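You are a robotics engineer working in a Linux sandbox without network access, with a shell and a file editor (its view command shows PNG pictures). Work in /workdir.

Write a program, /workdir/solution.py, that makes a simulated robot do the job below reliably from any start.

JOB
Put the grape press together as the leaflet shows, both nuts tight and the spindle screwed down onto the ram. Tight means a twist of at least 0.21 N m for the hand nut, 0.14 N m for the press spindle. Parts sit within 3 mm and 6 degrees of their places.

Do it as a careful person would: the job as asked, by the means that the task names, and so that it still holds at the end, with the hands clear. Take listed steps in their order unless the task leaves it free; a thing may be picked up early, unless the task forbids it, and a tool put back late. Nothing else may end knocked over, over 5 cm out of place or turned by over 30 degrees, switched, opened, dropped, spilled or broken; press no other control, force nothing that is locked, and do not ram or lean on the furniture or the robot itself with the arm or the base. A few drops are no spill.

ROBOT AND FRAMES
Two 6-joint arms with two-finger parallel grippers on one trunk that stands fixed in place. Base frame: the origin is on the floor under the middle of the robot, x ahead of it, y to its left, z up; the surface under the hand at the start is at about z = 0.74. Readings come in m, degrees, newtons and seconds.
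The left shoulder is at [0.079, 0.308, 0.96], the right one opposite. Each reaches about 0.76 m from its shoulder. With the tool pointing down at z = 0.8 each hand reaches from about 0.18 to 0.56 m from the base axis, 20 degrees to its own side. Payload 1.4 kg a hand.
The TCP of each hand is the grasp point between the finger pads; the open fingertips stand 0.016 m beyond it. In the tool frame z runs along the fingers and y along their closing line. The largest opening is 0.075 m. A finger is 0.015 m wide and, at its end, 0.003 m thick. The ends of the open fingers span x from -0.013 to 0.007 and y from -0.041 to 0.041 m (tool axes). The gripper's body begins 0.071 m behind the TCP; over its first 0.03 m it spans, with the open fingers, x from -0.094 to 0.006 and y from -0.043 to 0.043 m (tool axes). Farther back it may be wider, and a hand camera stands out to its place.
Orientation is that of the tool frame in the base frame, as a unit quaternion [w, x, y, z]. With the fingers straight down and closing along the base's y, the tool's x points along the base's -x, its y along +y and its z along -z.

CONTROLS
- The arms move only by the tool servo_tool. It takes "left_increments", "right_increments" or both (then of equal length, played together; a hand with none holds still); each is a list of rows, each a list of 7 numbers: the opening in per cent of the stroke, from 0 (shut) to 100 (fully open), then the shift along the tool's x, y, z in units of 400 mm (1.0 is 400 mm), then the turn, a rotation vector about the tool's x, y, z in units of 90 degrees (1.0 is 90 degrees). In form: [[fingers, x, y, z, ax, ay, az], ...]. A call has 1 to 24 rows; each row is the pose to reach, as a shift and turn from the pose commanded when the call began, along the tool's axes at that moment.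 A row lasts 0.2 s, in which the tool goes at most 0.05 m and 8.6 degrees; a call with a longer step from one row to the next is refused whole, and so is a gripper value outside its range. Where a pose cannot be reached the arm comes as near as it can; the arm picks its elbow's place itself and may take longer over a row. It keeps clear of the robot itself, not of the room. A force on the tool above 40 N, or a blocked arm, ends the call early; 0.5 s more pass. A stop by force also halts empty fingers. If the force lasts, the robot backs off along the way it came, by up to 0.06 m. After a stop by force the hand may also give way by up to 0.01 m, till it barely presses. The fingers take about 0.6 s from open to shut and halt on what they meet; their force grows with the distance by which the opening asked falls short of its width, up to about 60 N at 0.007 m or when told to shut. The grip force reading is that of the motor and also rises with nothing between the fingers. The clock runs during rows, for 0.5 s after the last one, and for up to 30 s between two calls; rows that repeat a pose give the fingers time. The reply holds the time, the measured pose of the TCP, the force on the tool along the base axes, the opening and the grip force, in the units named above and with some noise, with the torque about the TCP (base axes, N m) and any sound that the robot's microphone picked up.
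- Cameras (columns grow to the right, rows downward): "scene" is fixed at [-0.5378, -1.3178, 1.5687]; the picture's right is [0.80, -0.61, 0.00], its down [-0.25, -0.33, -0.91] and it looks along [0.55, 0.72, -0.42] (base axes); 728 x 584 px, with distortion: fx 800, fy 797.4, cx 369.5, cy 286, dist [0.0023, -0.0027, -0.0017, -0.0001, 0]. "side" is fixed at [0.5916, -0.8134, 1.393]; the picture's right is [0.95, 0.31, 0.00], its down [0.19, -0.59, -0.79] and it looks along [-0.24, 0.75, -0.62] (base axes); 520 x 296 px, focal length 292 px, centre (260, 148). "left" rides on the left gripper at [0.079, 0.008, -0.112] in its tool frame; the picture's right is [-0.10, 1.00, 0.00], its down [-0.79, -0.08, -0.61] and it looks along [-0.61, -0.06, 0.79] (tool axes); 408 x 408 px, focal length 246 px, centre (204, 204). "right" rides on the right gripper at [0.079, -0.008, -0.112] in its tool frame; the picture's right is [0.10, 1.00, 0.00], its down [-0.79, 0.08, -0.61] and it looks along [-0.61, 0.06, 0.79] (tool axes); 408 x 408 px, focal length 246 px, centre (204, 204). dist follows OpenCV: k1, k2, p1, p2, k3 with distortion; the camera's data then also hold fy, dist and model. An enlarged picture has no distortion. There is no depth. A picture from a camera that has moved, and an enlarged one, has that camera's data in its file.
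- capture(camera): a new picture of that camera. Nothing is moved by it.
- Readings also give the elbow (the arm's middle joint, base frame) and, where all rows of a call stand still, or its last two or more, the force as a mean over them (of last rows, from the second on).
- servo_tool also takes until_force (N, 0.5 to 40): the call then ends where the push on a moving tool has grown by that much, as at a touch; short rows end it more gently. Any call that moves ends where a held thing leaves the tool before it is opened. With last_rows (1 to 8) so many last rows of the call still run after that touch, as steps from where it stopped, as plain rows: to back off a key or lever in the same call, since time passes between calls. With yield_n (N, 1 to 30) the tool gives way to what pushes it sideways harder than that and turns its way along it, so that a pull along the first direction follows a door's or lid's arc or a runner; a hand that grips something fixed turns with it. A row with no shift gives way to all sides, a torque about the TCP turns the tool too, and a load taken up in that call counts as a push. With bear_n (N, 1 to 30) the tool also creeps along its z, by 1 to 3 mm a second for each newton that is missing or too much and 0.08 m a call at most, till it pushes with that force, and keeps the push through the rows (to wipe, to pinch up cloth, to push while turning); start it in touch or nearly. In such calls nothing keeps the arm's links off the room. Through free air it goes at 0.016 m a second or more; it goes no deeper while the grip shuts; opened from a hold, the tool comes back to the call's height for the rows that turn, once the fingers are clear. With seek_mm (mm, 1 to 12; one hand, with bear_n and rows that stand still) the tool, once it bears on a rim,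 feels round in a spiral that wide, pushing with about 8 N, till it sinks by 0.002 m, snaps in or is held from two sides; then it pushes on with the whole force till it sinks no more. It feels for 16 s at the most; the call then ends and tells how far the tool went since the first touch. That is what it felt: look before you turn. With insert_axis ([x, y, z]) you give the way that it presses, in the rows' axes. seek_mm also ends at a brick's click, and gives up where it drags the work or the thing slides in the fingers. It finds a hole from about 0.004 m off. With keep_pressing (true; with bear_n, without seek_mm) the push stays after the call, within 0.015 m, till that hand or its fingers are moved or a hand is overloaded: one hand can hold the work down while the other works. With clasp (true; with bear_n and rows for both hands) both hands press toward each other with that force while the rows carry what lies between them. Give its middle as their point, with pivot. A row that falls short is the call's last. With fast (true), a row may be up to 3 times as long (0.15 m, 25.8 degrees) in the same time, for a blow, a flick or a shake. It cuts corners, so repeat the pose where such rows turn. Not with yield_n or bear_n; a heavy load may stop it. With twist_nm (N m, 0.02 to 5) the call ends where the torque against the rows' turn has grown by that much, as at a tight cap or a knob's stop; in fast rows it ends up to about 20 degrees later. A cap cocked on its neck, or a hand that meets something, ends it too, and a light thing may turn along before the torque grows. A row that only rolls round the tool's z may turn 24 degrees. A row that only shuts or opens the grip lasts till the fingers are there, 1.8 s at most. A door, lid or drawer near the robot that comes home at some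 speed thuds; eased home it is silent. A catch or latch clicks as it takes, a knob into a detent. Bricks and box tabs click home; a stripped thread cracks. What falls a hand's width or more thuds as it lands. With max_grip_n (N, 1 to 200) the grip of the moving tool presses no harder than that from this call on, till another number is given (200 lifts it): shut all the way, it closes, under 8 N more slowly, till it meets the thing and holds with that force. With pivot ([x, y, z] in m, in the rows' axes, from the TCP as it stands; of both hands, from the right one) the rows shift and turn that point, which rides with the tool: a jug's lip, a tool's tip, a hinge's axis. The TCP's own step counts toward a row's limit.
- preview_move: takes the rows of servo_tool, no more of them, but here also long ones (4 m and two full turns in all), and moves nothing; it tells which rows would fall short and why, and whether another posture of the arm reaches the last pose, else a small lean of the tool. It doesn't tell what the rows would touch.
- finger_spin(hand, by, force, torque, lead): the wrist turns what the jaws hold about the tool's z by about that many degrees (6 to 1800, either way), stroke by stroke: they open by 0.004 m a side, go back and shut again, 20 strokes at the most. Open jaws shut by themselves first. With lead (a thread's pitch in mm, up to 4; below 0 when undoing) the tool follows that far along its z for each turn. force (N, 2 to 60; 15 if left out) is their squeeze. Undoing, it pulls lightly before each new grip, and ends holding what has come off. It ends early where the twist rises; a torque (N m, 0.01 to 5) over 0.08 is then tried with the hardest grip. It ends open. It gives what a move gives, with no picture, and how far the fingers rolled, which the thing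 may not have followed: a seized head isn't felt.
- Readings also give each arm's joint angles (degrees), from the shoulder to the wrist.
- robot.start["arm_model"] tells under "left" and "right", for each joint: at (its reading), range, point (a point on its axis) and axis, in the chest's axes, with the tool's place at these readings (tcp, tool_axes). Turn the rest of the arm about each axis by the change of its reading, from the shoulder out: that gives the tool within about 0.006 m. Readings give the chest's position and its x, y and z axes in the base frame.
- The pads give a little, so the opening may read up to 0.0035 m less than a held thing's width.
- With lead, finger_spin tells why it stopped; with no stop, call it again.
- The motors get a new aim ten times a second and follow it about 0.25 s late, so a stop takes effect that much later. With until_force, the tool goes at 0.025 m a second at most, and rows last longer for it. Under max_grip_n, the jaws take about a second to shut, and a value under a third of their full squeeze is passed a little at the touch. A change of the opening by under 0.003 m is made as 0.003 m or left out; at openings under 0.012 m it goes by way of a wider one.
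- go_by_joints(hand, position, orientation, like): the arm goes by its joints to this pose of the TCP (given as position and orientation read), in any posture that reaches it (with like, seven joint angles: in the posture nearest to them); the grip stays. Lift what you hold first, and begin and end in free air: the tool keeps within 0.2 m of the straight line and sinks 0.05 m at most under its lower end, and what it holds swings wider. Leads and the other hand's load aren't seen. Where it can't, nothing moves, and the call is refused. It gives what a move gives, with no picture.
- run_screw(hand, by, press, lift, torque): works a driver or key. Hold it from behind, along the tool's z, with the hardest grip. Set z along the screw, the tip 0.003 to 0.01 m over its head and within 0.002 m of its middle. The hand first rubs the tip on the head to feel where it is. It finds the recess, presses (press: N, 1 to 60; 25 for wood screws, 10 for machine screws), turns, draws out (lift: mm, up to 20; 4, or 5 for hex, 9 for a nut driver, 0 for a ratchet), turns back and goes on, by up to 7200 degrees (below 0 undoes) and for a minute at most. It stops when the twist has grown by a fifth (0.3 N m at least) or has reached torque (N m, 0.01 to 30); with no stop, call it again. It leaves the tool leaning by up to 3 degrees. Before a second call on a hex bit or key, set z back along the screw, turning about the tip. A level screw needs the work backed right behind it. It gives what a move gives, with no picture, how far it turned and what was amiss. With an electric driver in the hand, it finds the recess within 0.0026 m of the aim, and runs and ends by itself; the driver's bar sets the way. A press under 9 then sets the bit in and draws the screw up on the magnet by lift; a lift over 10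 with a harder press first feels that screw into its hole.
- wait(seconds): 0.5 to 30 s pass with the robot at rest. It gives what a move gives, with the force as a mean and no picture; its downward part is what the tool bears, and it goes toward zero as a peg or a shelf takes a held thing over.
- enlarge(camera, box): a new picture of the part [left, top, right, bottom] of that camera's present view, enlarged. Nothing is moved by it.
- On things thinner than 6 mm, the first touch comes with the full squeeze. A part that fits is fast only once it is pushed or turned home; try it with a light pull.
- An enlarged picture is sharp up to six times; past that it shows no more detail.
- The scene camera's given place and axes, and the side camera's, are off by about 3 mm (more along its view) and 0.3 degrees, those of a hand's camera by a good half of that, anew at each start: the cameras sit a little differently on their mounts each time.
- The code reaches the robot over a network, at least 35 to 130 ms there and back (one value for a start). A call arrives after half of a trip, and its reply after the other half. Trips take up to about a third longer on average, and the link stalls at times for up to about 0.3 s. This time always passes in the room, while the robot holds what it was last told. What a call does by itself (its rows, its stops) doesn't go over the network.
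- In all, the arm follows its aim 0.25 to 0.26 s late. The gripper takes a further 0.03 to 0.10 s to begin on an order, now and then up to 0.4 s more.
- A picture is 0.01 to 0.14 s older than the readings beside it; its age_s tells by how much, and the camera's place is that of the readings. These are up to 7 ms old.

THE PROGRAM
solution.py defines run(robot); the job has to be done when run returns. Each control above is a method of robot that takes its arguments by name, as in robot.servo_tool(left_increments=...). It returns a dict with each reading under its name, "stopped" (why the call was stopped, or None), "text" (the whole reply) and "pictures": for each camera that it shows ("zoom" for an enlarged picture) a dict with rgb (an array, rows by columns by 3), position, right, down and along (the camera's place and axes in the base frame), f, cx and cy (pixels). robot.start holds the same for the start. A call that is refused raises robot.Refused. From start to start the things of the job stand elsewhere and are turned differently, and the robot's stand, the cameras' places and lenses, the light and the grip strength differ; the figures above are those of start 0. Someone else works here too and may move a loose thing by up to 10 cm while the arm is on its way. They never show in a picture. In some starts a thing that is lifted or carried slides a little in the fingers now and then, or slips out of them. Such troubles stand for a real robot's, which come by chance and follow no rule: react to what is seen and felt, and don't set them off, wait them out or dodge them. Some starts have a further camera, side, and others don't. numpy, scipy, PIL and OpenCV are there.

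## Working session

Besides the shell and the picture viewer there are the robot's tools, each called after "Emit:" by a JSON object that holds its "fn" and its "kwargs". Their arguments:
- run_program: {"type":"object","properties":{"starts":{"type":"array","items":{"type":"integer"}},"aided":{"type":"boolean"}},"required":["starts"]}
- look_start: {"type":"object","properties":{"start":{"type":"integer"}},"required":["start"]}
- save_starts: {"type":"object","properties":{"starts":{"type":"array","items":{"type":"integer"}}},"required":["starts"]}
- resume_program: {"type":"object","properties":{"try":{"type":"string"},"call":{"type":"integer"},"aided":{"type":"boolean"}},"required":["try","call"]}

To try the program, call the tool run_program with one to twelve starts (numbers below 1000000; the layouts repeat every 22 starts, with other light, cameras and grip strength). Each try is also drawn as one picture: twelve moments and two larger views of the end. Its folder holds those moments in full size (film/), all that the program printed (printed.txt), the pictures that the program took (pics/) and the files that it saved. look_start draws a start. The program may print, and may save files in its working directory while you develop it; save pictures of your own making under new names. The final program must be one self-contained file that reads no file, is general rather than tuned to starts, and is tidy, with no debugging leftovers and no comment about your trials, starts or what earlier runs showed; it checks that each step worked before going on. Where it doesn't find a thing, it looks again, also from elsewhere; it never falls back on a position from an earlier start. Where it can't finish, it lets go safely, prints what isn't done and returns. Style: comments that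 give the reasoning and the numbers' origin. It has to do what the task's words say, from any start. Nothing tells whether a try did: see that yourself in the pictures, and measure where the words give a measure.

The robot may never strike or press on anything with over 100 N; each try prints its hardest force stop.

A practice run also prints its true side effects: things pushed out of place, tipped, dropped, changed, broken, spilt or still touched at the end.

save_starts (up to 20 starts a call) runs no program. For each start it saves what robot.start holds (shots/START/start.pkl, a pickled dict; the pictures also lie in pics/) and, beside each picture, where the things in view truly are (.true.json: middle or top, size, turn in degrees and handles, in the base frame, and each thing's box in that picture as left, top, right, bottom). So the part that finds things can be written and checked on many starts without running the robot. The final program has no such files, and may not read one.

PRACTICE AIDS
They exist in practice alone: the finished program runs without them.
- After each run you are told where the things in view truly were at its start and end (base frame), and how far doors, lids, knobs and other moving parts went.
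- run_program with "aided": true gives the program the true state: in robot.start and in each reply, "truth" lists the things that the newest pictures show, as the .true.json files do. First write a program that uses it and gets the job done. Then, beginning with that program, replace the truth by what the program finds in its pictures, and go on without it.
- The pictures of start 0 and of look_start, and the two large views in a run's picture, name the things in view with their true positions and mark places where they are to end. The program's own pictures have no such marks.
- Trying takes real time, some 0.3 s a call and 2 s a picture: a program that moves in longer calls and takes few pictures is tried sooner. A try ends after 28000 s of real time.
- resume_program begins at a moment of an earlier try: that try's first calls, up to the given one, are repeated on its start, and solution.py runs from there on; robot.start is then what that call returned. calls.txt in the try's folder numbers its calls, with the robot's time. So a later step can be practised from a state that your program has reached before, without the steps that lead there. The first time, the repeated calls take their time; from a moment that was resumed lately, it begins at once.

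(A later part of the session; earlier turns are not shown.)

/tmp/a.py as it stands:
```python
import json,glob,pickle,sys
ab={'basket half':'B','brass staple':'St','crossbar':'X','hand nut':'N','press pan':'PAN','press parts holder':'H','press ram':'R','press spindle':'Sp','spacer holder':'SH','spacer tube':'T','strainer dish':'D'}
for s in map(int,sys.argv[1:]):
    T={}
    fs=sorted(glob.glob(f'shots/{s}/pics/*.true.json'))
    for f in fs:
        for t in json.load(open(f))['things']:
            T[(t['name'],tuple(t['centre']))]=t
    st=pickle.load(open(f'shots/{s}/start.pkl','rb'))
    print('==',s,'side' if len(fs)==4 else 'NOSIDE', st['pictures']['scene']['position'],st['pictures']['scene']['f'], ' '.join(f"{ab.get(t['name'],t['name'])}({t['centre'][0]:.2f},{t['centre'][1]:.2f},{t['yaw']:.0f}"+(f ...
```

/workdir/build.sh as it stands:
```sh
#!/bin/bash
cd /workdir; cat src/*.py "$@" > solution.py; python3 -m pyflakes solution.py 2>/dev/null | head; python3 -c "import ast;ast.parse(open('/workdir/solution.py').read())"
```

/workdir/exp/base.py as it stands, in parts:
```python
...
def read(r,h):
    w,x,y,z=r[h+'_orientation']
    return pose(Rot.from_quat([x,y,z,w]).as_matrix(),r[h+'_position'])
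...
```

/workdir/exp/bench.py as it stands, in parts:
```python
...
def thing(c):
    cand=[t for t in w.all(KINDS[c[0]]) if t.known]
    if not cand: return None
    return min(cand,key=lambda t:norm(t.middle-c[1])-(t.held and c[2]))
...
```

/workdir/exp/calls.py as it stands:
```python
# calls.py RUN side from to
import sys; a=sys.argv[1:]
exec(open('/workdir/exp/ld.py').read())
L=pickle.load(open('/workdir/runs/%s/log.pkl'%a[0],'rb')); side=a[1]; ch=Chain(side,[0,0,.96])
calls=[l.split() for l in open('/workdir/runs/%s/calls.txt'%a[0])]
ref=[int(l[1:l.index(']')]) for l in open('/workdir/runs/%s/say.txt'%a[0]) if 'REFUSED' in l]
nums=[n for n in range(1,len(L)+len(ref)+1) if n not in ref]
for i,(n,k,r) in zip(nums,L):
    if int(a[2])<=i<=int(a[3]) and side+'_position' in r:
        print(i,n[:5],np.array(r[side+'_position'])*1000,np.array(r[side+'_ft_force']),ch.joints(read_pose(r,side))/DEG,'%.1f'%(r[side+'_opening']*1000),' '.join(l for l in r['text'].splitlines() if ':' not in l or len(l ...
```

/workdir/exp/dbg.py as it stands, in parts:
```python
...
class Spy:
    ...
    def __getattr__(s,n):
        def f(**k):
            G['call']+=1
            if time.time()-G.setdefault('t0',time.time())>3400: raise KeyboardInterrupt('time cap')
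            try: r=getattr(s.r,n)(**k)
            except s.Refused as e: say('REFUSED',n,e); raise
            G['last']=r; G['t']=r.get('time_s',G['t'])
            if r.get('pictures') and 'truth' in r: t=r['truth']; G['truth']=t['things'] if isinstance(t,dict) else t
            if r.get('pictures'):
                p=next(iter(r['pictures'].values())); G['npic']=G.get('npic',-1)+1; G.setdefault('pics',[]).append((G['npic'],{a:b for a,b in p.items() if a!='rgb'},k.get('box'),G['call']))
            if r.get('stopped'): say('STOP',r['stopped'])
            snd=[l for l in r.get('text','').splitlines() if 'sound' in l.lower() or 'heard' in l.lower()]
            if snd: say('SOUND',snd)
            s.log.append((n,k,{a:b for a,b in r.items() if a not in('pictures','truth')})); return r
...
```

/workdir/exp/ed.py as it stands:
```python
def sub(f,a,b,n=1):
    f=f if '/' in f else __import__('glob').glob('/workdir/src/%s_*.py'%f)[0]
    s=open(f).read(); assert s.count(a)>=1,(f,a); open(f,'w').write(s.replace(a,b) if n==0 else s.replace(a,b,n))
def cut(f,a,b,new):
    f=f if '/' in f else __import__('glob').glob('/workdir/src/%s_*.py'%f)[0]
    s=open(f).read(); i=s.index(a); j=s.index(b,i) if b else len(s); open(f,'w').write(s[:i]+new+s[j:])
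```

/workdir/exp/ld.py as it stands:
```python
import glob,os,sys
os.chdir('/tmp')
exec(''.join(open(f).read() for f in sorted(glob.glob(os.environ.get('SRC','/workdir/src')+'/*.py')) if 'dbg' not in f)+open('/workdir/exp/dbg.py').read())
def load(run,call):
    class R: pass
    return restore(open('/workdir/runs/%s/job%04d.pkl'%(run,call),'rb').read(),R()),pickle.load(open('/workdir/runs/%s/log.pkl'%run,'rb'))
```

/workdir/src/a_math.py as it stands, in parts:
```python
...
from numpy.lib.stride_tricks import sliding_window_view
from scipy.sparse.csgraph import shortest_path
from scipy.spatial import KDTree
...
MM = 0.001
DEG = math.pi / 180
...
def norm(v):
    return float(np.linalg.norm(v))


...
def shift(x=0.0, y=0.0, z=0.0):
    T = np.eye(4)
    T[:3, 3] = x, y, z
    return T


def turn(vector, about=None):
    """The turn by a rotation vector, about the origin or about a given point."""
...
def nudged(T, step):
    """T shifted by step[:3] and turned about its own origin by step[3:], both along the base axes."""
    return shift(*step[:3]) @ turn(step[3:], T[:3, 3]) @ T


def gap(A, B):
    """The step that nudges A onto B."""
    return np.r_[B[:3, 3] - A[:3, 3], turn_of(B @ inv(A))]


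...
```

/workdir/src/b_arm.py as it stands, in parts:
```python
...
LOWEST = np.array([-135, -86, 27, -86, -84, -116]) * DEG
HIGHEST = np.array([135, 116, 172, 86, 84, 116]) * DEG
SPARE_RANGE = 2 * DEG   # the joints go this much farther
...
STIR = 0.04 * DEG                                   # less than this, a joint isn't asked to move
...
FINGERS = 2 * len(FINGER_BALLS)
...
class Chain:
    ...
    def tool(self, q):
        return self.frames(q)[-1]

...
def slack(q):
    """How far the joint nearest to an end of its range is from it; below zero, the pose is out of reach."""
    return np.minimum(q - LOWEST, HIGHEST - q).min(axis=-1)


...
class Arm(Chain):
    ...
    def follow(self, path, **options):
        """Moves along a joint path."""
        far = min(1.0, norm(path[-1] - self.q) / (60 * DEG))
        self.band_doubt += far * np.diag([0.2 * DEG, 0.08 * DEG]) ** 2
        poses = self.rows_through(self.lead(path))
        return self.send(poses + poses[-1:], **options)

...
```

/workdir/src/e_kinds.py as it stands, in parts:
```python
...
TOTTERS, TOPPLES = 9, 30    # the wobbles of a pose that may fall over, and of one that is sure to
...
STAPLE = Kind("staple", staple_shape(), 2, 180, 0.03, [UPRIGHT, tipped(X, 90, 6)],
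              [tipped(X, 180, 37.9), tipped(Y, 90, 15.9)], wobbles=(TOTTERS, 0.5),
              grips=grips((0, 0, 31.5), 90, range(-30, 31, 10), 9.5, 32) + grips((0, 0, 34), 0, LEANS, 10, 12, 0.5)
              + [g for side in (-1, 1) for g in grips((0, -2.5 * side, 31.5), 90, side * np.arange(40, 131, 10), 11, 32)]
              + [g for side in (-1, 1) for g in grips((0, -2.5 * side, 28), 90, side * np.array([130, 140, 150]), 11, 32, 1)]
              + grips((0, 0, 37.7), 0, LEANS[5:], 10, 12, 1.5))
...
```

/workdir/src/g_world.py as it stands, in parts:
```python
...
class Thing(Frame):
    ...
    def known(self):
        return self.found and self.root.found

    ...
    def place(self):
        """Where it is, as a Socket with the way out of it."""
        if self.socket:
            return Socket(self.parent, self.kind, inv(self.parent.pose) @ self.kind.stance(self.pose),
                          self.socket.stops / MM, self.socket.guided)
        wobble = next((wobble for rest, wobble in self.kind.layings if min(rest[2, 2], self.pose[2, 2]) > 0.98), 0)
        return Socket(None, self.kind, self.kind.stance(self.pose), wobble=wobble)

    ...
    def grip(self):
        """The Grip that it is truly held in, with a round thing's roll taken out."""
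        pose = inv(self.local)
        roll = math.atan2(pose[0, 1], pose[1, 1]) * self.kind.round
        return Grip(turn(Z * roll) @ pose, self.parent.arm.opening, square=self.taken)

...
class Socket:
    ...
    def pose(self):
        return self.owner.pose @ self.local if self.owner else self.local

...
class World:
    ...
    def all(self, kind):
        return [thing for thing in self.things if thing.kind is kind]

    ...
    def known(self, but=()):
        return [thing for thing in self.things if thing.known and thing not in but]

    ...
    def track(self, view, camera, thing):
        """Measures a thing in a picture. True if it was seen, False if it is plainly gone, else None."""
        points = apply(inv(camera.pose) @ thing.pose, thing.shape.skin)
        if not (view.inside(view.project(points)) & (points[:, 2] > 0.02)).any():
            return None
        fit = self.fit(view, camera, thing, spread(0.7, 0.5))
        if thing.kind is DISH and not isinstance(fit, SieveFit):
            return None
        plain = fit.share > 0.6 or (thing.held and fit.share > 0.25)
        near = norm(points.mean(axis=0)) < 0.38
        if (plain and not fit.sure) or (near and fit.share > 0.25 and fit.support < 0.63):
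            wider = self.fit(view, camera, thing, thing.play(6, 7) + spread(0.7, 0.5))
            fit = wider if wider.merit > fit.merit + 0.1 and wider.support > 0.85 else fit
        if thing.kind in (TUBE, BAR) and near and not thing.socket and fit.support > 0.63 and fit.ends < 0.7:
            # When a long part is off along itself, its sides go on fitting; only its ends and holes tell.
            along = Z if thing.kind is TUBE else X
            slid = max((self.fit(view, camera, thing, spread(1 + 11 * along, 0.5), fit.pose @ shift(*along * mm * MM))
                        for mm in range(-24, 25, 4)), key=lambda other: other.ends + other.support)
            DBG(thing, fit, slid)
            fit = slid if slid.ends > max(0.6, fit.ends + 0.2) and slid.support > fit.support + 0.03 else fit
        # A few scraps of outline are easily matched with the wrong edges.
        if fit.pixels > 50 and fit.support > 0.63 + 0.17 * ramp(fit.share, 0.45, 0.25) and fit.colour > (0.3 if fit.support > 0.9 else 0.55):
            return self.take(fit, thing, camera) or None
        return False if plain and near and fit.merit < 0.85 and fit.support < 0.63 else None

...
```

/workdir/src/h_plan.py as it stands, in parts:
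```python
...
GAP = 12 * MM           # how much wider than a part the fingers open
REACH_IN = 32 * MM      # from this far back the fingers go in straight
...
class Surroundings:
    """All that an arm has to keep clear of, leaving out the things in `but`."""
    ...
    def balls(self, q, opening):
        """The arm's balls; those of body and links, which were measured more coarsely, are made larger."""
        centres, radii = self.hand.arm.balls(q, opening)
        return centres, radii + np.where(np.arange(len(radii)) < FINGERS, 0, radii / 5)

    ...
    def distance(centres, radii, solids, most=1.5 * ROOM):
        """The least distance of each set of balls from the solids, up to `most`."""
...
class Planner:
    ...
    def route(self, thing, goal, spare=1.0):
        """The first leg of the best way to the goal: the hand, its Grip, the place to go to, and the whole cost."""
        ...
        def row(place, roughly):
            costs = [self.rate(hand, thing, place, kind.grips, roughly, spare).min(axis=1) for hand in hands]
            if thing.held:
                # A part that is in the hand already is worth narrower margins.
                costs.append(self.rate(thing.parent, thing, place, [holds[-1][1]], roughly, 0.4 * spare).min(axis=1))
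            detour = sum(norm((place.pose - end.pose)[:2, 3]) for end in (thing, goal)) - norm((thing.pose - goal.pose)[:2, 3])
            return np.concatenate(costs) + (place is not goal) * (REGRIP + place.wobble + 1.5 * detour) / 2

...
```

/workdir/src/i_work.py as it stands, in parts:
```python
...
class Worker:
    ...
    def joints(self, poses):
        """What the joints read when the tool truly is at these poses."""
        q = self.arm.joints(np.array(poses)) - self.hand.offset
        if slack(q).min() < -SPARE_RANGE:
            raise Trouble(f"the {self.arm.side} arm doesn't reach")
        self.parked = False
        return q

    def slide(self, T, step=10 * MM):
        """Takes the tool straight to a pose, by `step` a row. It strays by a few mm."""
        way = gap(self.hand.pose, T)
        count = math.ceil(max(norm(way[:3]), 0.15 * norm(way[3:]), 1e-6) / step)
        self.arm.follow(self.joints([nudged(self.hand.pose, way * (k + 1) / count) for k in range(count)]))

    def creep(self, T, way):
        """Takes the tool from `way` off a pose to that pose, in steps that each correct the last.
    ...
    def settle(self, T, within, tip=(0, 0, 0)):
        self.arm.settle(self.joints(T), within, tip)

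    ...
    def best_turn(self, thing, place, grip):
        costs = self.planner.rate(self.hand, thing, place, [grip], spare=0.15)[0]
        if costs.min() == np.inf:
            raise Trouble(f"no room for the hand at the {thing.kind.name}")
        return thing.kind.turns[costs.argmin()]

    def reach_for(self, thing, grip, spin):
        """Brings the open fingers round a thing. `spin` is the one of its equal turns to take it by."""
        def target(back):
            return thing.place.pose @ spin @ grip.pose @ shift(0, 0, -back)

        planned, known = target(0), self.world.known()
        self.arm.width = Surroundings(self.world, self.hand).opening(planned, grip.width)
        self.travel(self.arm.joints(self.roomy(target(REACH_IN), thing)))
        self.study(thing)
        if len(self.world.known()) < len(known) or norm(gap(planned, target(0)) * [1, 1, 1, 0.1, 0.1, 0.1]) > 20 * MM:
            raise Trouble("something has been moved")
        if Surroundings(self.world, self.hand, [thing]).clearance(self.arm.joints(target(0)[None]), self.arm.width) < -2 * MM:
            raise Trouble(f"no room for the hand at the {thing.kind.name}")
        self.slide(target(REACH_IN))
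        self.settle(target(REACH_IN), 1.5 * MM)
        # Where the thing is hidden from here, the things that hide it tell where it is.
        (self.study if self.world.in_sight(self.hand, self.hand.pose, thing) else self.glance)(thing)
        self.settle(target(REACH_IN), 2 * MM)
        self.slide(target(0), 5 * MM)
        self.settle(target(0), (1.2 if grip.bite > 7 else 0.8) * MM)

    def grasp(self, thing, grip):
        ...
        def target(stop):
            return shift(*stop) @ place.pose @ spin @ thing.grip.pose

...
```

```bash
cd /workdir && cp -r src old/src038 && cat > /tmp/e.py <<'EOF'
exec(open('/workdir/exp/ed.py').read())
sub('g',"            DBG(thing, fit, slid)\n","")
sub('a',"from scipy.sparse.csgraph","from scipy.optimize import least_squares\nfrom scipy.sparse.csgraph")
sub('i','''    def slide(self, T, step=10 * MM):
        """Takes the tool straight to a pose, by `step` a row. It strays by a few mm."""
        way = gap(self.hand.pose, T)
        count = math.ceil(max(norm(way[:3]), 0.15 * norm(way[3:]), 1e-6) / step)
        self.arm.follow(self.joints([nudged(self.hand.pose, way * (k + 1) / count) for k in range(count)]))
''','''    def reachable(self, T):
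        """The pose or, where a joint would pass the end of its range, one that keeps the TCP's place by turning a little."""
        q, low, high = self.arm.joints(T), LOWEST + self.hand.offset - SPARE_RANGE + STIR, HIGHEST + self.hand.offset + SPARE_RANGE - STIR
        if (q == np.clip(q, low, high)).all():
            return T
        near = self.arm.tool(least_squares(lambda q: gap(self.arm.tool(q), T) * [1, 1, 1, 0.03, 0.03, 0.03],
                                           np.clip(q, low, high), bounds=(low, high)).x)
        return near if norm(gap(near, T)[:3]) < 1 * MM and norm(gap(near, T)[3:]) < (2 if self.held else 8) * DEG else T

    def slide(self, T, step=10 * MM):
        """Takes the tool straight to a pose, by `step` a row. It strays by a few mm."""
        way = gap(self.hand.pose, T)
        count = math.ceil(max(norm(way[:3]), 0.15 * norm(way[3:]), 1e-6) / step)
        self.arm.follow(self.joints([self.reachable(nudged(self.hand.pose, way * (k + 1) / count)) for k in range(count)]))
''')
sub('i','''        self.slide(target(0), 5 * MM)
        self.settle(target(0), (1.2 if grip.bite > 7 else 0.8) * MM)
''','''        if thing.place.wobble == TOTTERS:
            # A brush of a finger would knock it over, and small steps stray less than a slide.
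            self.creep(target(0), gap(target(0), target(REACH_IN))[:3])
        else:
            self.slide(target(0), 5 * MM)
        self.settle(target(0), (1.2 if grip.bite > 7 else 0.8) * MM)
''')
EOF
python3 /tmp/e.py && ./build.sh exp/dbg.py && grep -n "doesn't reach\|hemmed\|clear way" runs/038_start63/say.txt | head; ls runs | tail -15; sed -n 80,140p exp/dbg.py; cat resume.sh
```

```text
221:[394] TROUBLE the right arm doesn't reach
589:[1171] TROUBLE the right arm doesn't reach
590:[1172] TROUBLE the right arm doesn't reach
594:[1172] TROUBLE the right arm finds no clear way
037_start31
037_start37
037_start38
038_start26
038_start44
038_start45
038_start46
038_start49
038_start52
038_start54
038_start55
038_start59
038_start61
038_start62
038_start63
wrapm(Worker,'put',lambda s,t,p,*a,**k:say('PUT',s.arm.side,t.kind.name,p.owner and p.owner.kind.name,p.pose[:3,3]/MM,'t=%.0f'%G['t']))
wrapm(Worker,'settle',lambda s,*a:G.update(c0=G['call'],e0=gap(s.hand.pose,a[0])),lambda s,r,T,*a:say('   settle',v6(G['e0']),G['call']-G['c0'],v6(gap(s.hand.pose,T))))
wrapm(Worker,'creep',lambda s,*a:G.update(c0=G['call']),lambda s,r,T,w:say('   creep',w/MM,G['call']-G['c0'],'lag %.1f'%(r/MM),v6(gap(T,s.hand.pose))))
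wrapm(Worker,'screw',lambda s,t,th,g,a:say('SCREW',s.arm.side,t.kind.name,'lean %.0f'%lean(g.pose),a[[0,-1]]/DEG,'t=%.0f'%G['t']))
wrapm(Worker,'lower',None,lambda s,r,T,*a:say('   lower',r,v6(gap(T,s.hand.pose))))
wrapm(Worker,'travel',lambda s,q:G.update(c0=G['call']),lambda s,r,q:say('   travel',G['call']-G['c0'],v6(gap(s.arm.tool(q),s.hand.pose))))
def _conf(s,r,thing,camera,rivals):
    t=tr(thing); f=max(G['fits'],key=lambda f:f.merit); g=rivals[0][0]; P=camera.pose@f.pose; e=t and (centre(thing.kind,P)-t['centre'])/MM
    if G.get('im') is not None: status(f,G['im']); G['drawn']=1
    say('  confirm',thing.kind.name,r,'%.2f/%.2f/%.2f'%(g.share,g.support,g.colour),'z %.2f/%.2f e%.2f'%(f.support,f.colour,f.ends),np.round(centre(thing.kind,P)/MM),'tilt %.0f'%(math.acos(min(1,P[2,2]))/DEG),e,'WRONG' if t and thing.kind is not LEAFLET and r!=(norm(e)<25) else '')
wrapm(World,'confirm',lambda *a:G.update(fits=[]),_conf)
wrapm(Job,'survey',None,lambda s,r,*a:say('SURVEY missing',[t.kind.name for t in s.world.things if not t.known]))
_ti=Trouble.__init__
def _tinit(s,*a):
    _ti(s,*a)
    if 'no hand gets' not in a[0]: say('TROUBLE',*a); print('T%d'%G['call'],*a)
Trouble.__init__=_tinit
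import io,base64,zlib
def _consts():
    c={'SIEVE':SIEVE}
    for i,k in enumerate(KINDS):
        c['k%d'%i]=k; c['s%d'%i]=k.shape
        for j,g in enumerate(k.grips): c['g%d_%d'%(i,j)]=g
    return c
def snapshot(job,name):
    ids={id(v):k for k,v in _consts().items()}; ids[id(job.world.robot)]='robot'
    for k,v in list(globals().items()):
        if isinstance(v,type) and v.__module__==Job.__module__: ids[id(v)]='C:'+k
    class P(pickle.Pickler):
        def persistent_id(s,o): return ids.get(id(o))
    for c in job.world.cameras.values(): c.whole.rgb=c.whole.tones=c.whole.blind=None
    P(open(name,'wb')).dump(job)
Job.pushes=0; Job.attempts=collections.Counter(); Job.searches=collections.Counter(); Thing.strayed=False; Thing.perched=False; World.strays=[]; Grip.bite=5
def restore(data,robot):
    c=dict(_consts(),robot=robot)
    class U(pickle.Unpickler):
        def persistent_load(s,k): return globals()[k[2:]] if k.startswith('C:') else c[k]
    return U(io.BytesIO(data)).load()
def _snap(s,goal):
    G['job']=s
    if G.get('skip'): return
    say('GOAL',goal.kind.name); snapshot(s,'job%04d.pkl'%G['call'])
wrapm(Job,'complete',_snap)
wrapm(Worker,'tug',lambda s,p,g,w:say('TUG',s.arm.side,p.pose[:3,3]/MM,yaw_of(p.pose)/DEG,w),lambda s,r,p,g,w:say(' TUGGED',p.pose[:3,3]/MM,yaw_of(p.pose)/DEG))
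wrapm(World,'lose',lambda s,t:say('LOSE',t.kind.name,t.middle/MM))
wrapm(Job,'move_aside',lambda s,t,w:say('PICK ASIDE',t.kind.name,'for',w.kind.name))
EV=[]
def _code(place):
    job=G['job']
    if place is None: return None
    if place.owner is None: return ('table',KINDS.index(place.kind),place.local)
    for i,r in enumerate(job.world.racks):
        if r is place: return ('rack',i)
    for i,st in enumerate(job.steps):
        for j,g in enumerate(st):
            if g is place: return ('goal',i,j)
            if getattr(g,'start',None) is place: return ('start',i,j)
def _th(t): return (KINDS.index(t.kind),t.middle,t.held)
def event(cls,name,enc):
    f=getattr(cls,name)
    def g(s,*a,**k):
#!/bin/bash
# resume.sh RUNDIR CALL [extra.py]
cd /workdir
python3 - "$@" > /tmp/res.py <<'P'
import sys,base64,zlib
print("RESUME=[%d,%r]"%(int(sys.argv[2]),base64.b64encode(zlib.compress(open('runs/%s/job%04d.pkl'%(sys.argv[1],int(sys.argv[2])),'rb').read())).decode()))
P
./build.sh exp/dbg.py /tmp/res.py $3
```

```bash
cd /workdir && sed -n 212,226p runs/038_start63/say.txt | cut -c1-200; echo ...; sed -n 572,600p runs/038_start63/say.txt | cut -c1-200; ls runs/038_start63/*.pkl | tr '\n' ' '; echo; grep -n "GOAL\|TROUBLE\|PICK\|PUT" runs/038_start55/say.txt | cut -c1-160 | sed -n 1,50p
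```

```text
[371]   study pan no 0.04/0.65/0.83 d0.0, stap ok 0.76/0.94/0.68 d0.1, z:stap ok 0.78/0.99/0.65 d0.0 miss(-1.3 1.6 29.5|0.4 0.3 -0.1) err[ 0.   2.7 -1.9] t2
[374]    creep [ 0. -0.  8.] 3 lag -2.0 (-0.8 0.9 -2.0|-0.0 0.3 0.0)
[376]   study pan no 0.01/1.00/0.70 d0.0, stap ok 0.76/0.99/0.69 d0.2, z:stap ok 0.77/0.99/0.64 d0.1 miss(0.7 0.2 23.3|-0.1 -0.1 -0.0) err[ 0.3  2.1 -2. ] t2
[380]    settle (0.2 -0.7 1.7|-0.1 0.1 0.0) 4 (-0.3 -0.1 0.4|-0.2 -0.1 0.3)
[386]    creep [ 0.1 -0.  26. ] 6 lag 14.1 (1.6 0.4 14.1|0.3 -0.5 0.2)
[386]    lower False (1.6 0.4 13.1|0.3 -0.5 0.2)
[388]    settle (0.4 0.5 0.1|0.0 0.0 -0.1) 0 (0.4 0.5 0.1|0.0 0.0 -0.1)
[390]   study pan no 0.04/0.77/0.69 d0.0, stap ok 0.76/0.93/0.68 d0.1, z:stap ok 0.78/0.98/0.66 d0.0 miss(-0.0 0.1 32.9|-0.1 -0.1 -0.1) err[ 1.   3.1 -2.5] t2
[393]    creep [ 0. -0.  8.] 3 lag 3.8 (0.7 -0.3 3.8|0.2 -0.3 -0.0)
[394] TROUBLE the right arm doesn't reach
[397] SURVEY missing []
[397] GOAL staple
[397] PUT right staple parts holder [ 536.5 -232.   757.4] t=578
[399]    travel 2 (1.0 2.3 -0.8|-0.0 0.0 -0.0)
[401]   study hold ok 0.67/0.91/0.95 d0.9, stap ok 0.77/1.00/0.98 d0.1, z:hold ok 0.26/1.00/0.95 d0.2, z:stap ok 0.78/0.97/0.98 d0.0 miss(4.3 -4.0 50.9|-0.4 -0.2 0.4) err[-0.3  1.6 -2.4] t1
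...
[1137]   study spin ok 0.91/0.88/0.99 d1.7, z:spin ok 0.85/0.85/0.99 d0.4 tilt73
[1141]    settle (3.0 -0.8 2.1|-0.1 -0.1 0.1) 3 (-0.4 -0.1 0.4|0.1 0.1 0.1)
[1143]   study spin ok 0.72/0.89/0.99 d0.2, z:spin ok 0.65/0.90/0.99 d0.3 tilt73
[1144]    settle (-0.9 2.4 -0.8|0.1 0.3 0.4) 1 (-0.4 0.6 0.2|-0.0 0.0 0.1)
[1145]    settle (0.7 -0.1 -0.2|-0.0 0.1 0.1) 0 (0.7 -0.1 -0.2|-0.0 0.1 0.1)
[1150]   study spin ok 0.38/0.82/0.98 d0.9, z:spin no 0.37/0.68/0.98 d0.0 tilt76
[1150]  held (0.9 -0.5 -2.0|0.0 -1.7 0.9) open 11.1 tilt 35
[1150] PUT right spindle crossbar [487.8 -30.1 879.8] t=1773
[1152]    travel 2 (-1.1 -3.4 -4.9|-0.7 0.6 -0.0)
[1154]   study cros ok 0.38/0.98/0.99 d0.7, spin ok 0.36/0.89/0.98 d1.2, z:cros ok 0.19/0.99/0.97 d0.1, z:spin ok 0.33/0.89/0.98 d0.2 miss(0.4 -4.5 33.3|-2.1 1.0 0.0) err[ 6.5 -3.  -0.8] t2
[1156]    settle (1.1 2.2 4.5|0.7 -0.7 -0.0) 1 (0.2 1.6 1.6|0.5 -0.3 0.1)
[1158]   study cros ok 0.60/0.98/0.89 d0.5, spin ok 0.36/0.85/0.97 d0.3, z:cros ok 0.25/1.00/0.89 d0.2, z:spin ok 0.34/0.86/0.98 d0.1 miss(3.4 -2.1 17.2|-1.0 -0.1 0.0) err[6.5 0.5 0.2] t0
[1160]    settle (-0.3 3.6 1.7|0.6 -0.9 0.1) 2 (0.4 -0.7 3.2|0.4 -0.2 0.2)
[1163]    creep [ 0. -0.  8.] 3 lag -1.1 (0.6 -1.1 -1.1|-0.2 0.1 -0.1)
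[1165]   study cros ok 0.61/0.97/0.83 d0.6, spin ok 0.31/0.81/0.95 d0.1, z:cros ok 0.36/0.97/0.81 d0.4, z:spin ok 0.28/0.86/0.94 d0.1 miss(-0.5 0.0 11.9|0.0 -0.1 0.0) err[-1.5 -1.3 -0.1] t1
[1169]    creep [ 0.1 -0.  12. ] 4 lag 1.1 (0.4 -0.6 1.1|-0.3 -0.2 -0.1)
[1169]    lower True (0.4 -0.6 0.1|-0.3 -0.2 -0.1)
[1171] TROUBLE the right arm doesn't reach
[1172] TROUBLE the right arm doesn't reach
[1172] SURVEY missing []
[1172] GOAL spindle
[1172] SURVEY missing []
[1172] TROUBLE the right arm finds no clear way
[1176] SURVEY missing []
[1176] GOAL spindle
[1176] SURVEY missing []
[1179]    travel 3 (1.0 -0.7 2.5|-1.2 -0.8 0.2)
[1179] SCREW left spindle lean 50 [ 15. -90.] t=1831
[1182]    travel 3 (-1.5 0.8 -3.9|0.3 0.5 0.1)
runs/038_start63/events.pkl runs/038_start63/job0080.pkl runs/038_start63/job0129.pkl runs/038_start63/job0191.pkl runs/038_start63/job0287.pkl runs/038_start63/job0341.pkl runs/038_start63/job0365.pkl runs/038_start63/job0397.pkl runs/038_start63/job0485.pkl runs/038_start63/job0544.pkl runs/038_start63/job0593.pkl runs/038_start63/job0643.pkl runs/038_start63/job0691.pkl runs/038_start63/job0774.pkl runs/038_start63/job0959.pkl runs/038_start63/job1129.pkl runs/038_start63/job1172.pkl runs/038_start63/job1176.pkl runs/038_start63/job1190.pkl runs/038_start63/log.pkl 
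49:[68] GOAL strainer dish
51:[68] PICK left strainer dish at [287.2 342.6 748.5] cost 0.0 t=214
60:[81] PUT left strainer dish pan [400.9 109.6 752.2] t=240
74:[113] GOAL basket half
76:[113] PICK left basket half at [467.9 544.  782.3] cost 0.4 t=277
80:[118] TROUBLE the basket half isn't seen where it should be
82:[119] GOAL basket half
87:[123] PICK left basket half at [464.5 469.3 781.9] cost 0.4 t=295
96:[140] PUT left basket half pan [401.5 108.8 752.5] t=346
112:[176] GOAL basket half
114:[176] PICK left basket half at [517.  306.2 781.9] cost 0.9 t=384
123:[193] PUT left basket half pan [401.1 109.2 752.6] t=406
143:[230] GOAL staple
146:[232] PICK right staple at [ 501.9 -358.9  758.6] cost 0.4 t=456
155:[250] PUT right staple pan [476.5 123.4 808.6] t=474
174:[301] GOAL staple
176:[301] PICK right staple at [ 547.6 -140.   758.5] cost 0.2 t=521
184:[319] TROUBLE the fingers didn't shut on the staple as they should
186:[321] GOAL staple
210:[355] PICK right staple at [ 546.3 -157.3  745.6] cost 5.5 t=805
219:[375] PUT right staple None [ 439.3 -293.9  746. ] t=829
229:[393] PICK right staple at [ 431.8 -310.6  745.6] cost 0.7 t=878
238:[413] PUT right staple None [ 290.  -188.6  746. ] t=944
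249:[439] PICK left staple at [ 288.3 -171.3  744.9] cost 1.6 t=1054
258:[452] PUT left staple None [255. 145. 740.] t=1074
269:[478] PICK left staple at [255.6 146.6 760.1] cost 0.0 t=1128
278:[494] PUT left staple pan [325.9  97.  808.5] t=1159
293:[523] GOAL ram
296:[525] PICK right ram at [ 392.7 -138.1  790. ] cost 0.3 t=1204
305:[537] PUT right ram pan [401.6 110.  756.5] t=1220
321:[573] GOAL spacer tube
324:[575] PICK left spacer tube at [280.4 490.3 812.9] cost 0.3 t=1270
333:[588] PUT left spacer tube pan [419.3  10.6 752.4] t=1283
345:[616] GOAL spacer tube
347:[616] PICK left spacer tube at [350.6 494.  812.9] cost 0.3 t=1320
356:[633] PUT left spacer tube pan [382.6 207.8 752.5] t=1342
370:[666] GOAL crossbar
373:[668] PICK right crossbar at [ 241.3 -232.   751.4] cost 0.0 t=1386
382:[679] PUT right crossbar None [325. -65. 740.] t=1398
394:[701] PICK left crossbar at [325.8 -65.3 750.6] cost 0.1 t=1428
403:[719] PUT left crossbar pan [401.1 109.6 865.4] t=1452
418:[750] GOAL nut
421:[752] PICK right nut at [ 344.7 -234.6  749.2] cost 0.2 t=1497
430:[766] PUT right nut pan [419.3  11.6 895.4] t=1512
```

```bash
cd /workdir && sed -n 140,220p exp/dbg.py; sed -n 176,186p runs/038_start55/say.txt | cut -c1-220; ls exp
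```

```text
    def g(s,*a,**k):
        if G.get('inev'): return f(s,*a,**k)
        w=G['job'].world; G['inev']=1; G['pics']=[]; e=dict(name=name,call=G['call'],arms=[(h.arm.q.copy(),h.arm.read.copy(),h.arm.opening) for h in w.hands],**enc(s,*a,**k))
        try: return f(s,*a,**k)
        finally: G['inev']=0; e['pics']=G['pics']; e['truth']=G['truth']; EV.append(e)
    setattr(cls,name,g)
event(World,'look',lambda s,h,*a:dict(side=h.arm.side))
event(World,'search',lambda s,h,*a:dict(side=h.arm.side))
event(Worker,'study',lambda s,t,p=None:dict(side=s.arm.side,thing=_th(t),place=_code(p)))
event(Worker,'glance',lambda s,t,p=None,m=0:dict(side=s.arm.side,thing=_th(t),place=_code(p)))
event(World,'bed',lambda s,t,p:dict(thing=_th(t),place=_code(p)))
event(World,'grasp',lambda s,h,t,g:dict(side=h.arm.side,thing=_th(t),grip=g.pose))
event(World,'release',lambda s,t,p:dict(thing=_th(t),place=_code(p)))
wrapm(Job,'__init__',None,lambda s,r,robot:G.update(job=s))
RESUME=None
def _resumed(robot):
    G['call']=RESUME[0]; job=restore(zlib.decompress(base64.b64decode(RESUME[1])),robot); G['job']=job
    if len(RESUME)>2: return RESUME[2](job)
    print(job.assemble()); job.persist(job.clear_hands,tries=3)
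_run0=run
def _run(robot): return _resumed(robot) if RESUME else _run0(robot)
def run(robot):
    robot=Spy(robot); t0=time.time(); c0=time.process_time()
    try: _run(robot)
    except BaseException: say(traceback.format_exc()); print(traceback.format_exc()[-120:])
    finally:
        flush_pic(); pickle.dump(robot.log,open('log.pkl','wb')); pickle.dump((robot.start,EV),open('events.pkl','wb')); import resource; print('%d MB'%(resource.getrusage(0).ru_maxrss/1024),'calls',G['call'],'real %.0f cpu %.0f sim %.0f'%(time.time()-t0,time.process_time()-c0,G['t']))

_follow=Arm.follow
def _fol(s,path,*a,**k):
    r=_follow(s,path,*a,**k)
    if G.get('clutched'): say('   twist',G['clutched'],r,(s.torque*100).round(),v6(gap(s.tool(path[-1]),s.read)))
    return r
Arm.follow=_fol
wrapm(Arm,'fingers',lambda s,w,**k:G.update(clutched=0))
wrapm(Worker,'clutch',None,lambda s,r,t,f:G.update(clutched=round(f)))
_pf0=World.propose_fallen
def _pf1(s,view,camera,thing):
    t0=time.time(); r=_pf0(s,view,camera,thing); t=[t for t in G['truth'] if NAMES.get(t['name']) is thing.kind]
    say('  fallen',thing.kind.name,'%.0fs'%(time.time()-t0),*[(*np.round(centre(thing.kind,p)/MM).astype(int).tolist(),round(math.acos(min(1,p[2,2]))/DEG)) for p in r[:3]],'true',*[(*np.round(np.array(x['centre'])/MM).astype(int).tolist(),x['tilt']) for x in t]); return r
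World.propose_fallen=_pf1
[301] PICK right staple at [ 547.6 -140.   758.5] cost 0.2 t=521
[303]    travel 2 (1.6 0.8 2.1|-0.1 -0.4 -0.1)
[305]   study stap ok 1.00/0.96/0.99 d0.2, z:stap ok 1.00/0.95/0.98 d0.1 tilt0
[306]    settle (0.5 0.5 -1.4|0.1 0.2 0.1) 0 (0.5 0.5 -1.4|0.1 0.2 0.1)
[308]   study stap ok 1.00/0.96/0.99 d0.1, z:stap ok 1.00/0.97/0.98 d0.0 tilt0
[308]    settle (0.7 0.3 -1.9|0.2 0.3 0.1) 0 (0.7 0.3 -1.9|0.2 0.3 0.1)
[315]    settle (0.6 2.6 -1.1|0.0 0.2 0.1) 6 (0.6 -0.3 1.6|-0.1 -0.2 0.2)
[319] LOSE staple [ 547.9 -140.1  758.5]
[319] TROUBLE the fingers didn't shut on the staple as they should
[321] SURVEY missing ['staple']
[321] GOAL staple
an1.py
an2.py
an3.py
an4.py
base.py
bench.py
brief.sh
calls.py
confstat.py
dbg.py
drop.py
e1.py
e2.py
e3.py
e4.py
e5.py
e6.py
ed.py
err.pkl
errs.py
est.py
exact.py
fitsp.py
hd.py
heads.sh
hist.py
hue.py
ld.py
load.py
m_err.py
m_err2.py
m_fing.py
m_fr.py
m_hand.py
m_more.py
m_more2.py
m_pan.py
m_parts.py
m_sp.py
mk318.py
mkdrop.py
pic.py
res.py
rss.py
seat.py
selfan.py
selfan2.py
selfmap.py
steps.py
t1.py
t2.py
t3.py
t4.py
t_5.py
t_cam.py
t_chk.py
t_det.py
t_fall.py
t_geo.py
t_leaf.py
t_plan.py
t_sp.py
t_sp2.py
t_trunk.py
t_trunk2.py
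t_tug.py
t_z.py
t_z2.py
t_z3.py
t_z4.py
t_z5.py
tru.py
tw.sh
twin.py
vis0.py
x1.py
x2.py
x_keep.py
x_prop.py
x_res.py
x_screw.py
x_slid.py
x_sp.py
x_t.py
```

```bash
cd /workdir && python3 exp/calls.py 038_start55 right 306 319 2>&1 | cut -c1-200; ls runs/038_start55/ov03[01]*.jpg
```

```text
306 servo [ 540.3 -141.1  814.4] [-0.2 -0.5  0.1] [ 17.   50.5  70.1  40.4 -10.1 -24.3] 40.0 
309 servo [ 547.9 -135.2  783.7] [-2.  -0.8  0.2] [ 17.4  55.2  68.5  37.2 -10.1 -23.8] 40.0 
310 go_by [ 548.8 -134.7  782.6] [-1.9 -0.4 -0.5] [ 17.4  55.6  68.   37.3 -10.2 -23.9] 40.0 
311 go_by [ 549.6 -133.6  782.8] [-1.9 -0.2  0.8] [ 17.5  55.9  67.5  37.5 -10.1 -23.5] 40.0 
312 go_by [ 547.2 -132.8  781.4] [-2.  -0.5  0.4] [ 17.6  55.9  67.6  37.7 -10.1 -23.5] 40.0 
313 go_by [ 548.9 -131.4  785. ] [ 0.6 -0.8 -0.7] [ 17.7  55.8  67.1  38.  -10.1 -23.6] 40.0 
314 go_by [ 550.  -131.4  783.3] [ 2.3  0.4 -0.6] [ 17.7  55.8  67.5  37.3 -10.1 -23.7] 40.0 
315 go_by [ 547.8 -132.2  781. ] [1.1 0.8 0.6] [ 17.6  56.   67.5  37.6 -10.2 -23.4] 40.0 
316 servo [ 547.6 -132.1  780.7] [-0.8  0.  -0.4] [ 17.7  56.   67.6  37.5 -10.2 -23.4] 0.0 
317 go_by [ 546.7 -131.9  781.2] [-1.1 -0.4  0.1] [ 17.8  56.   67.5  37.9 -10.  -23.3] 0.0 
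318 servo [ 547.1 -132.   781.6] [-1.5 -0.3 -0.4] [ 17.7  55.9  67.6  37.8 -10.  -23.4] 43.6 
319 servo [ 537.8 -139.   809.7] [ 1.9  1.  -0.2] [ 17.3  51.3  69.5  41.  -10.2 -24.1] 43.6 
runs/038_start55/ov0300.jpg
runs/038_start55/ov0304.jpg
runs/038_start55/ov0305.jpg
runs/038_start55/ov0307.jpg
runs/038_start55/ov0308.jpg
```

```bash
cd /workdir && export OMP_NUM_THREADS=1 OPENBLAS_NUM_THREADS=1 && cat > /tmp/q.py <<'EOF'
exec(open('/workdir/exp/ld.py').read())
job,L=load('038_start55',301)
w=job.world
for t in w.known(): print(t.kind.name,np.round(t.middle*1000))
st=[t for t in w.all(STAPLE) if not t.socket][0]
r=job.planner.route(st,job.steps[2][0]); print(r[0].arm.side,r[1].width,r[1].cost,r[-1])
hand,grip=r[:2]
wk=job.workers[hand]; spin=wk.best_turn(st,st.place,grip)
T=st.place.pose@spin@grip.pose
S=Surroundings(w,hand)
q=hand.arm.joints(np.array([T@shift(0,0,-b) for b in np.linspace(0,REACH_IN,5)]))
for o in grip.width+GAP*np.array([.7,1,1.3,1.6,2]):
    c,rr=S.balls(q,o); print(round(o*1000,1),[ (round(S.distance(c[...,:FINGERS,:],rr[:FINGERS],[s]).min()*1000,1)) for s in S.solids])
print(st.place.wobble)
EOF
python3 /tmp/q.py 2>&1 | tail -30
```

```text
pan [386. 104. 827.]
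leaflet [653.  46. 788.]
basket half [393. 140. 795.]
basket half [406.  74. 795.]
ram [ 391. -141.  790.]
crossbar [ 238. -234.  751.]
parts holder [ 489. -179.  762.]
strainer dish [400. 108. 761.]
spacer holder [316. 490. 767.]
spacer tube [282. 488. 813.]
spacer tube [351. 491. 813.]
spindle [ 316. -418.  757.]
nut [ 342. -236.  749.]
nut [ 404. -238.  749.]
staple [477. 122. 828.]
staple [ 548. -140.  759.]
right 0.032 0.2 3.323234744002308
40.4 [np.float64(30.0), np.float64(30.0), np.float64(30.0), np.float64(30.0), np.float64(30.0), np.float64(30.0), np.float64(30.0), np.float64(5.8), np.float64(30.0), np.float64(30.0), np.float64(30.0), np.float64(30.0), np.float64(30.0), np.float64(30.0), np.float64(30.0), np.float64(30.0), np.float64(5.0)]
44.0 [np.float64(30.0), np.float64(30.0), np.float64(30.0), np.float64(30.0), np.float64(30.0), np.float64(30.0), np.float64(30.0), np.float64(4.9), np.float64(30.0), np.float64(30.0), np.float64(30.0), np.float64(30.0), np.float64(30.0), np.float64(30.0), np.float64(30.0), np.float64(30.0), np.float64(6.8)]
47.6 [np.float64(30.0), np.float64(30.0), np.float64(30.0), np.float64(30.0), np.float64(30.0), np.float64(30.0), np.float64(30.0), np.float64(3.9), np.float64(30.0), np.float64(30.0), np.float64(30.0), np.float64(30.0), np.float64(30.0), np.float64(30.0), np.float64(30.0), np.float64(30.0), np.float64(8.6)]
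51.2 [np.float64(30.0), np.float64(30.0), np.float64(30.0), np.float64(30.0), np.float64(30.0), np.float64(30.0), np.float64(30.0), np.float64(2.6), np.float64(30.0), np.float64(30.0), np.float64(30.0), np.float64(30.0), np.float64(30.0), np.float64(30.0), np.float64(30.0), np.float64(30.0), np.float64(10.4)]
56.0 [np.float64(30.0), np.float64(30.0), np.float64(30.0), np.float64(30.0), np.float64(30.0), np.float64(30.0), np.float64(30.0), np.float64(0.8), np.float64(30.0), np.float64(30.0), np.float64(30.0), np.float64(30.0), np.float64(30.0), np.float64(30.0), np.float64(30.0), np.float64(30.0), np.float64(12.8)]
9
```

View /workdir/runs/038_start55/ov0307.jpg

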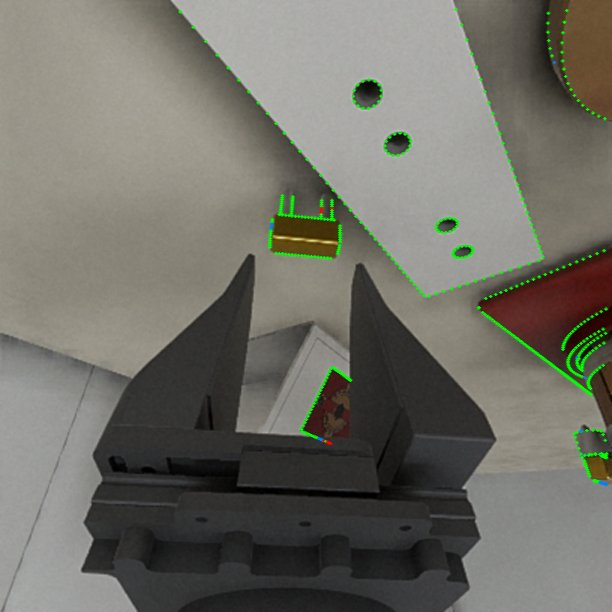

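```bash
cd /workdir && export OMP_NUM_THREADS=1 OPENBLAS_NUM_THREADS=1 && cat > /tmp/q.py <<'EOF'
exec(open('/workdir/exp/ld.py').read())
import time
job,L=load('038_start63',1172)
w=job.world
hand=w.hands[1]; wk=job.workers[hand]
print(np.round(hand.arm.q/DEG,1))
for back in np.linspace(0,REACH_IN,6):
    T=hand.pose@shift(0,0,-back); t0=time.time()
    N=wk.reachable(T)
    print(round(back*1000),np.round(gap(T,N)[:3]*1000,2),np.round(gap(T,N)[3:]/DEG,2),round(slack(hand.arm.joints(T)-hand.offset)/DEG,2),round(slack(hand.arm.joints(N)-hand.offset)/DEG,2),round(time.time()-t0,3))
# far out of reach and odd poses must not raise
for T in (shift(0.5,0,0)@hand.pose, shift(-0.4,-0.2,0)@hand.pose, hand.pose@turn(Z*3), hand.pose@turn(Y*2)):
    t0=time.time(); N=wk.reachable(T); print(N is T, round(time.time()-t0,3))
EOF
python3 /tmp/q.py 2>&1 | tail -30; python3 /tmp/a.py 47 48 50 51 53 56 57 58 60 66 67 68 69 70 71 72 73 74 75 2>&1 | cut -c1-150 | head -30
```

```text
[ 53.6  44.6 115.8 -84.5  70.6 -10.5]
0 [0. 0. 0.] [0. 0. 0.] 1.53 1.53 0.0
6 [0. 0. 0.] [0. 0. 0.] 0.56 0.56 0.0
13 [0. 0. 0.] [0. 0. 0.] -0.44 -0.44 0.0
19 [0. 0. 0.] [0. 0. 0.] -1.49 -1.49 0.0
26 [0. 0. 0.] [0.  0.1 0. ] -2.59 -1.96 0.007
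32 [0. 0. 0.] [0.1 0.4 0. ] -3.76 -1.96 0.004
True 0.078
True 0.016
True 0.008
True 0.008
Traceback (most recent call last):
  File "/tmp/a.py", line 9, in <module>
    st=pickle.load(open(f'shots/{s}/start.pkl','rb'))
                   ~~~~^^^^^^^^^^^^^^^^^^^^^^^^^^^^^
FileNotFoundError: [Errno 2] No such file or directory: 'shots/47/start.pkl'
```

```bash
cd /workdir && sed -i 's/>3400: raise/>4800: raise/' exp/dbg.py && ./build.sh exp/dbg.py && grep -c "" solution.py
```

```text
3191
```

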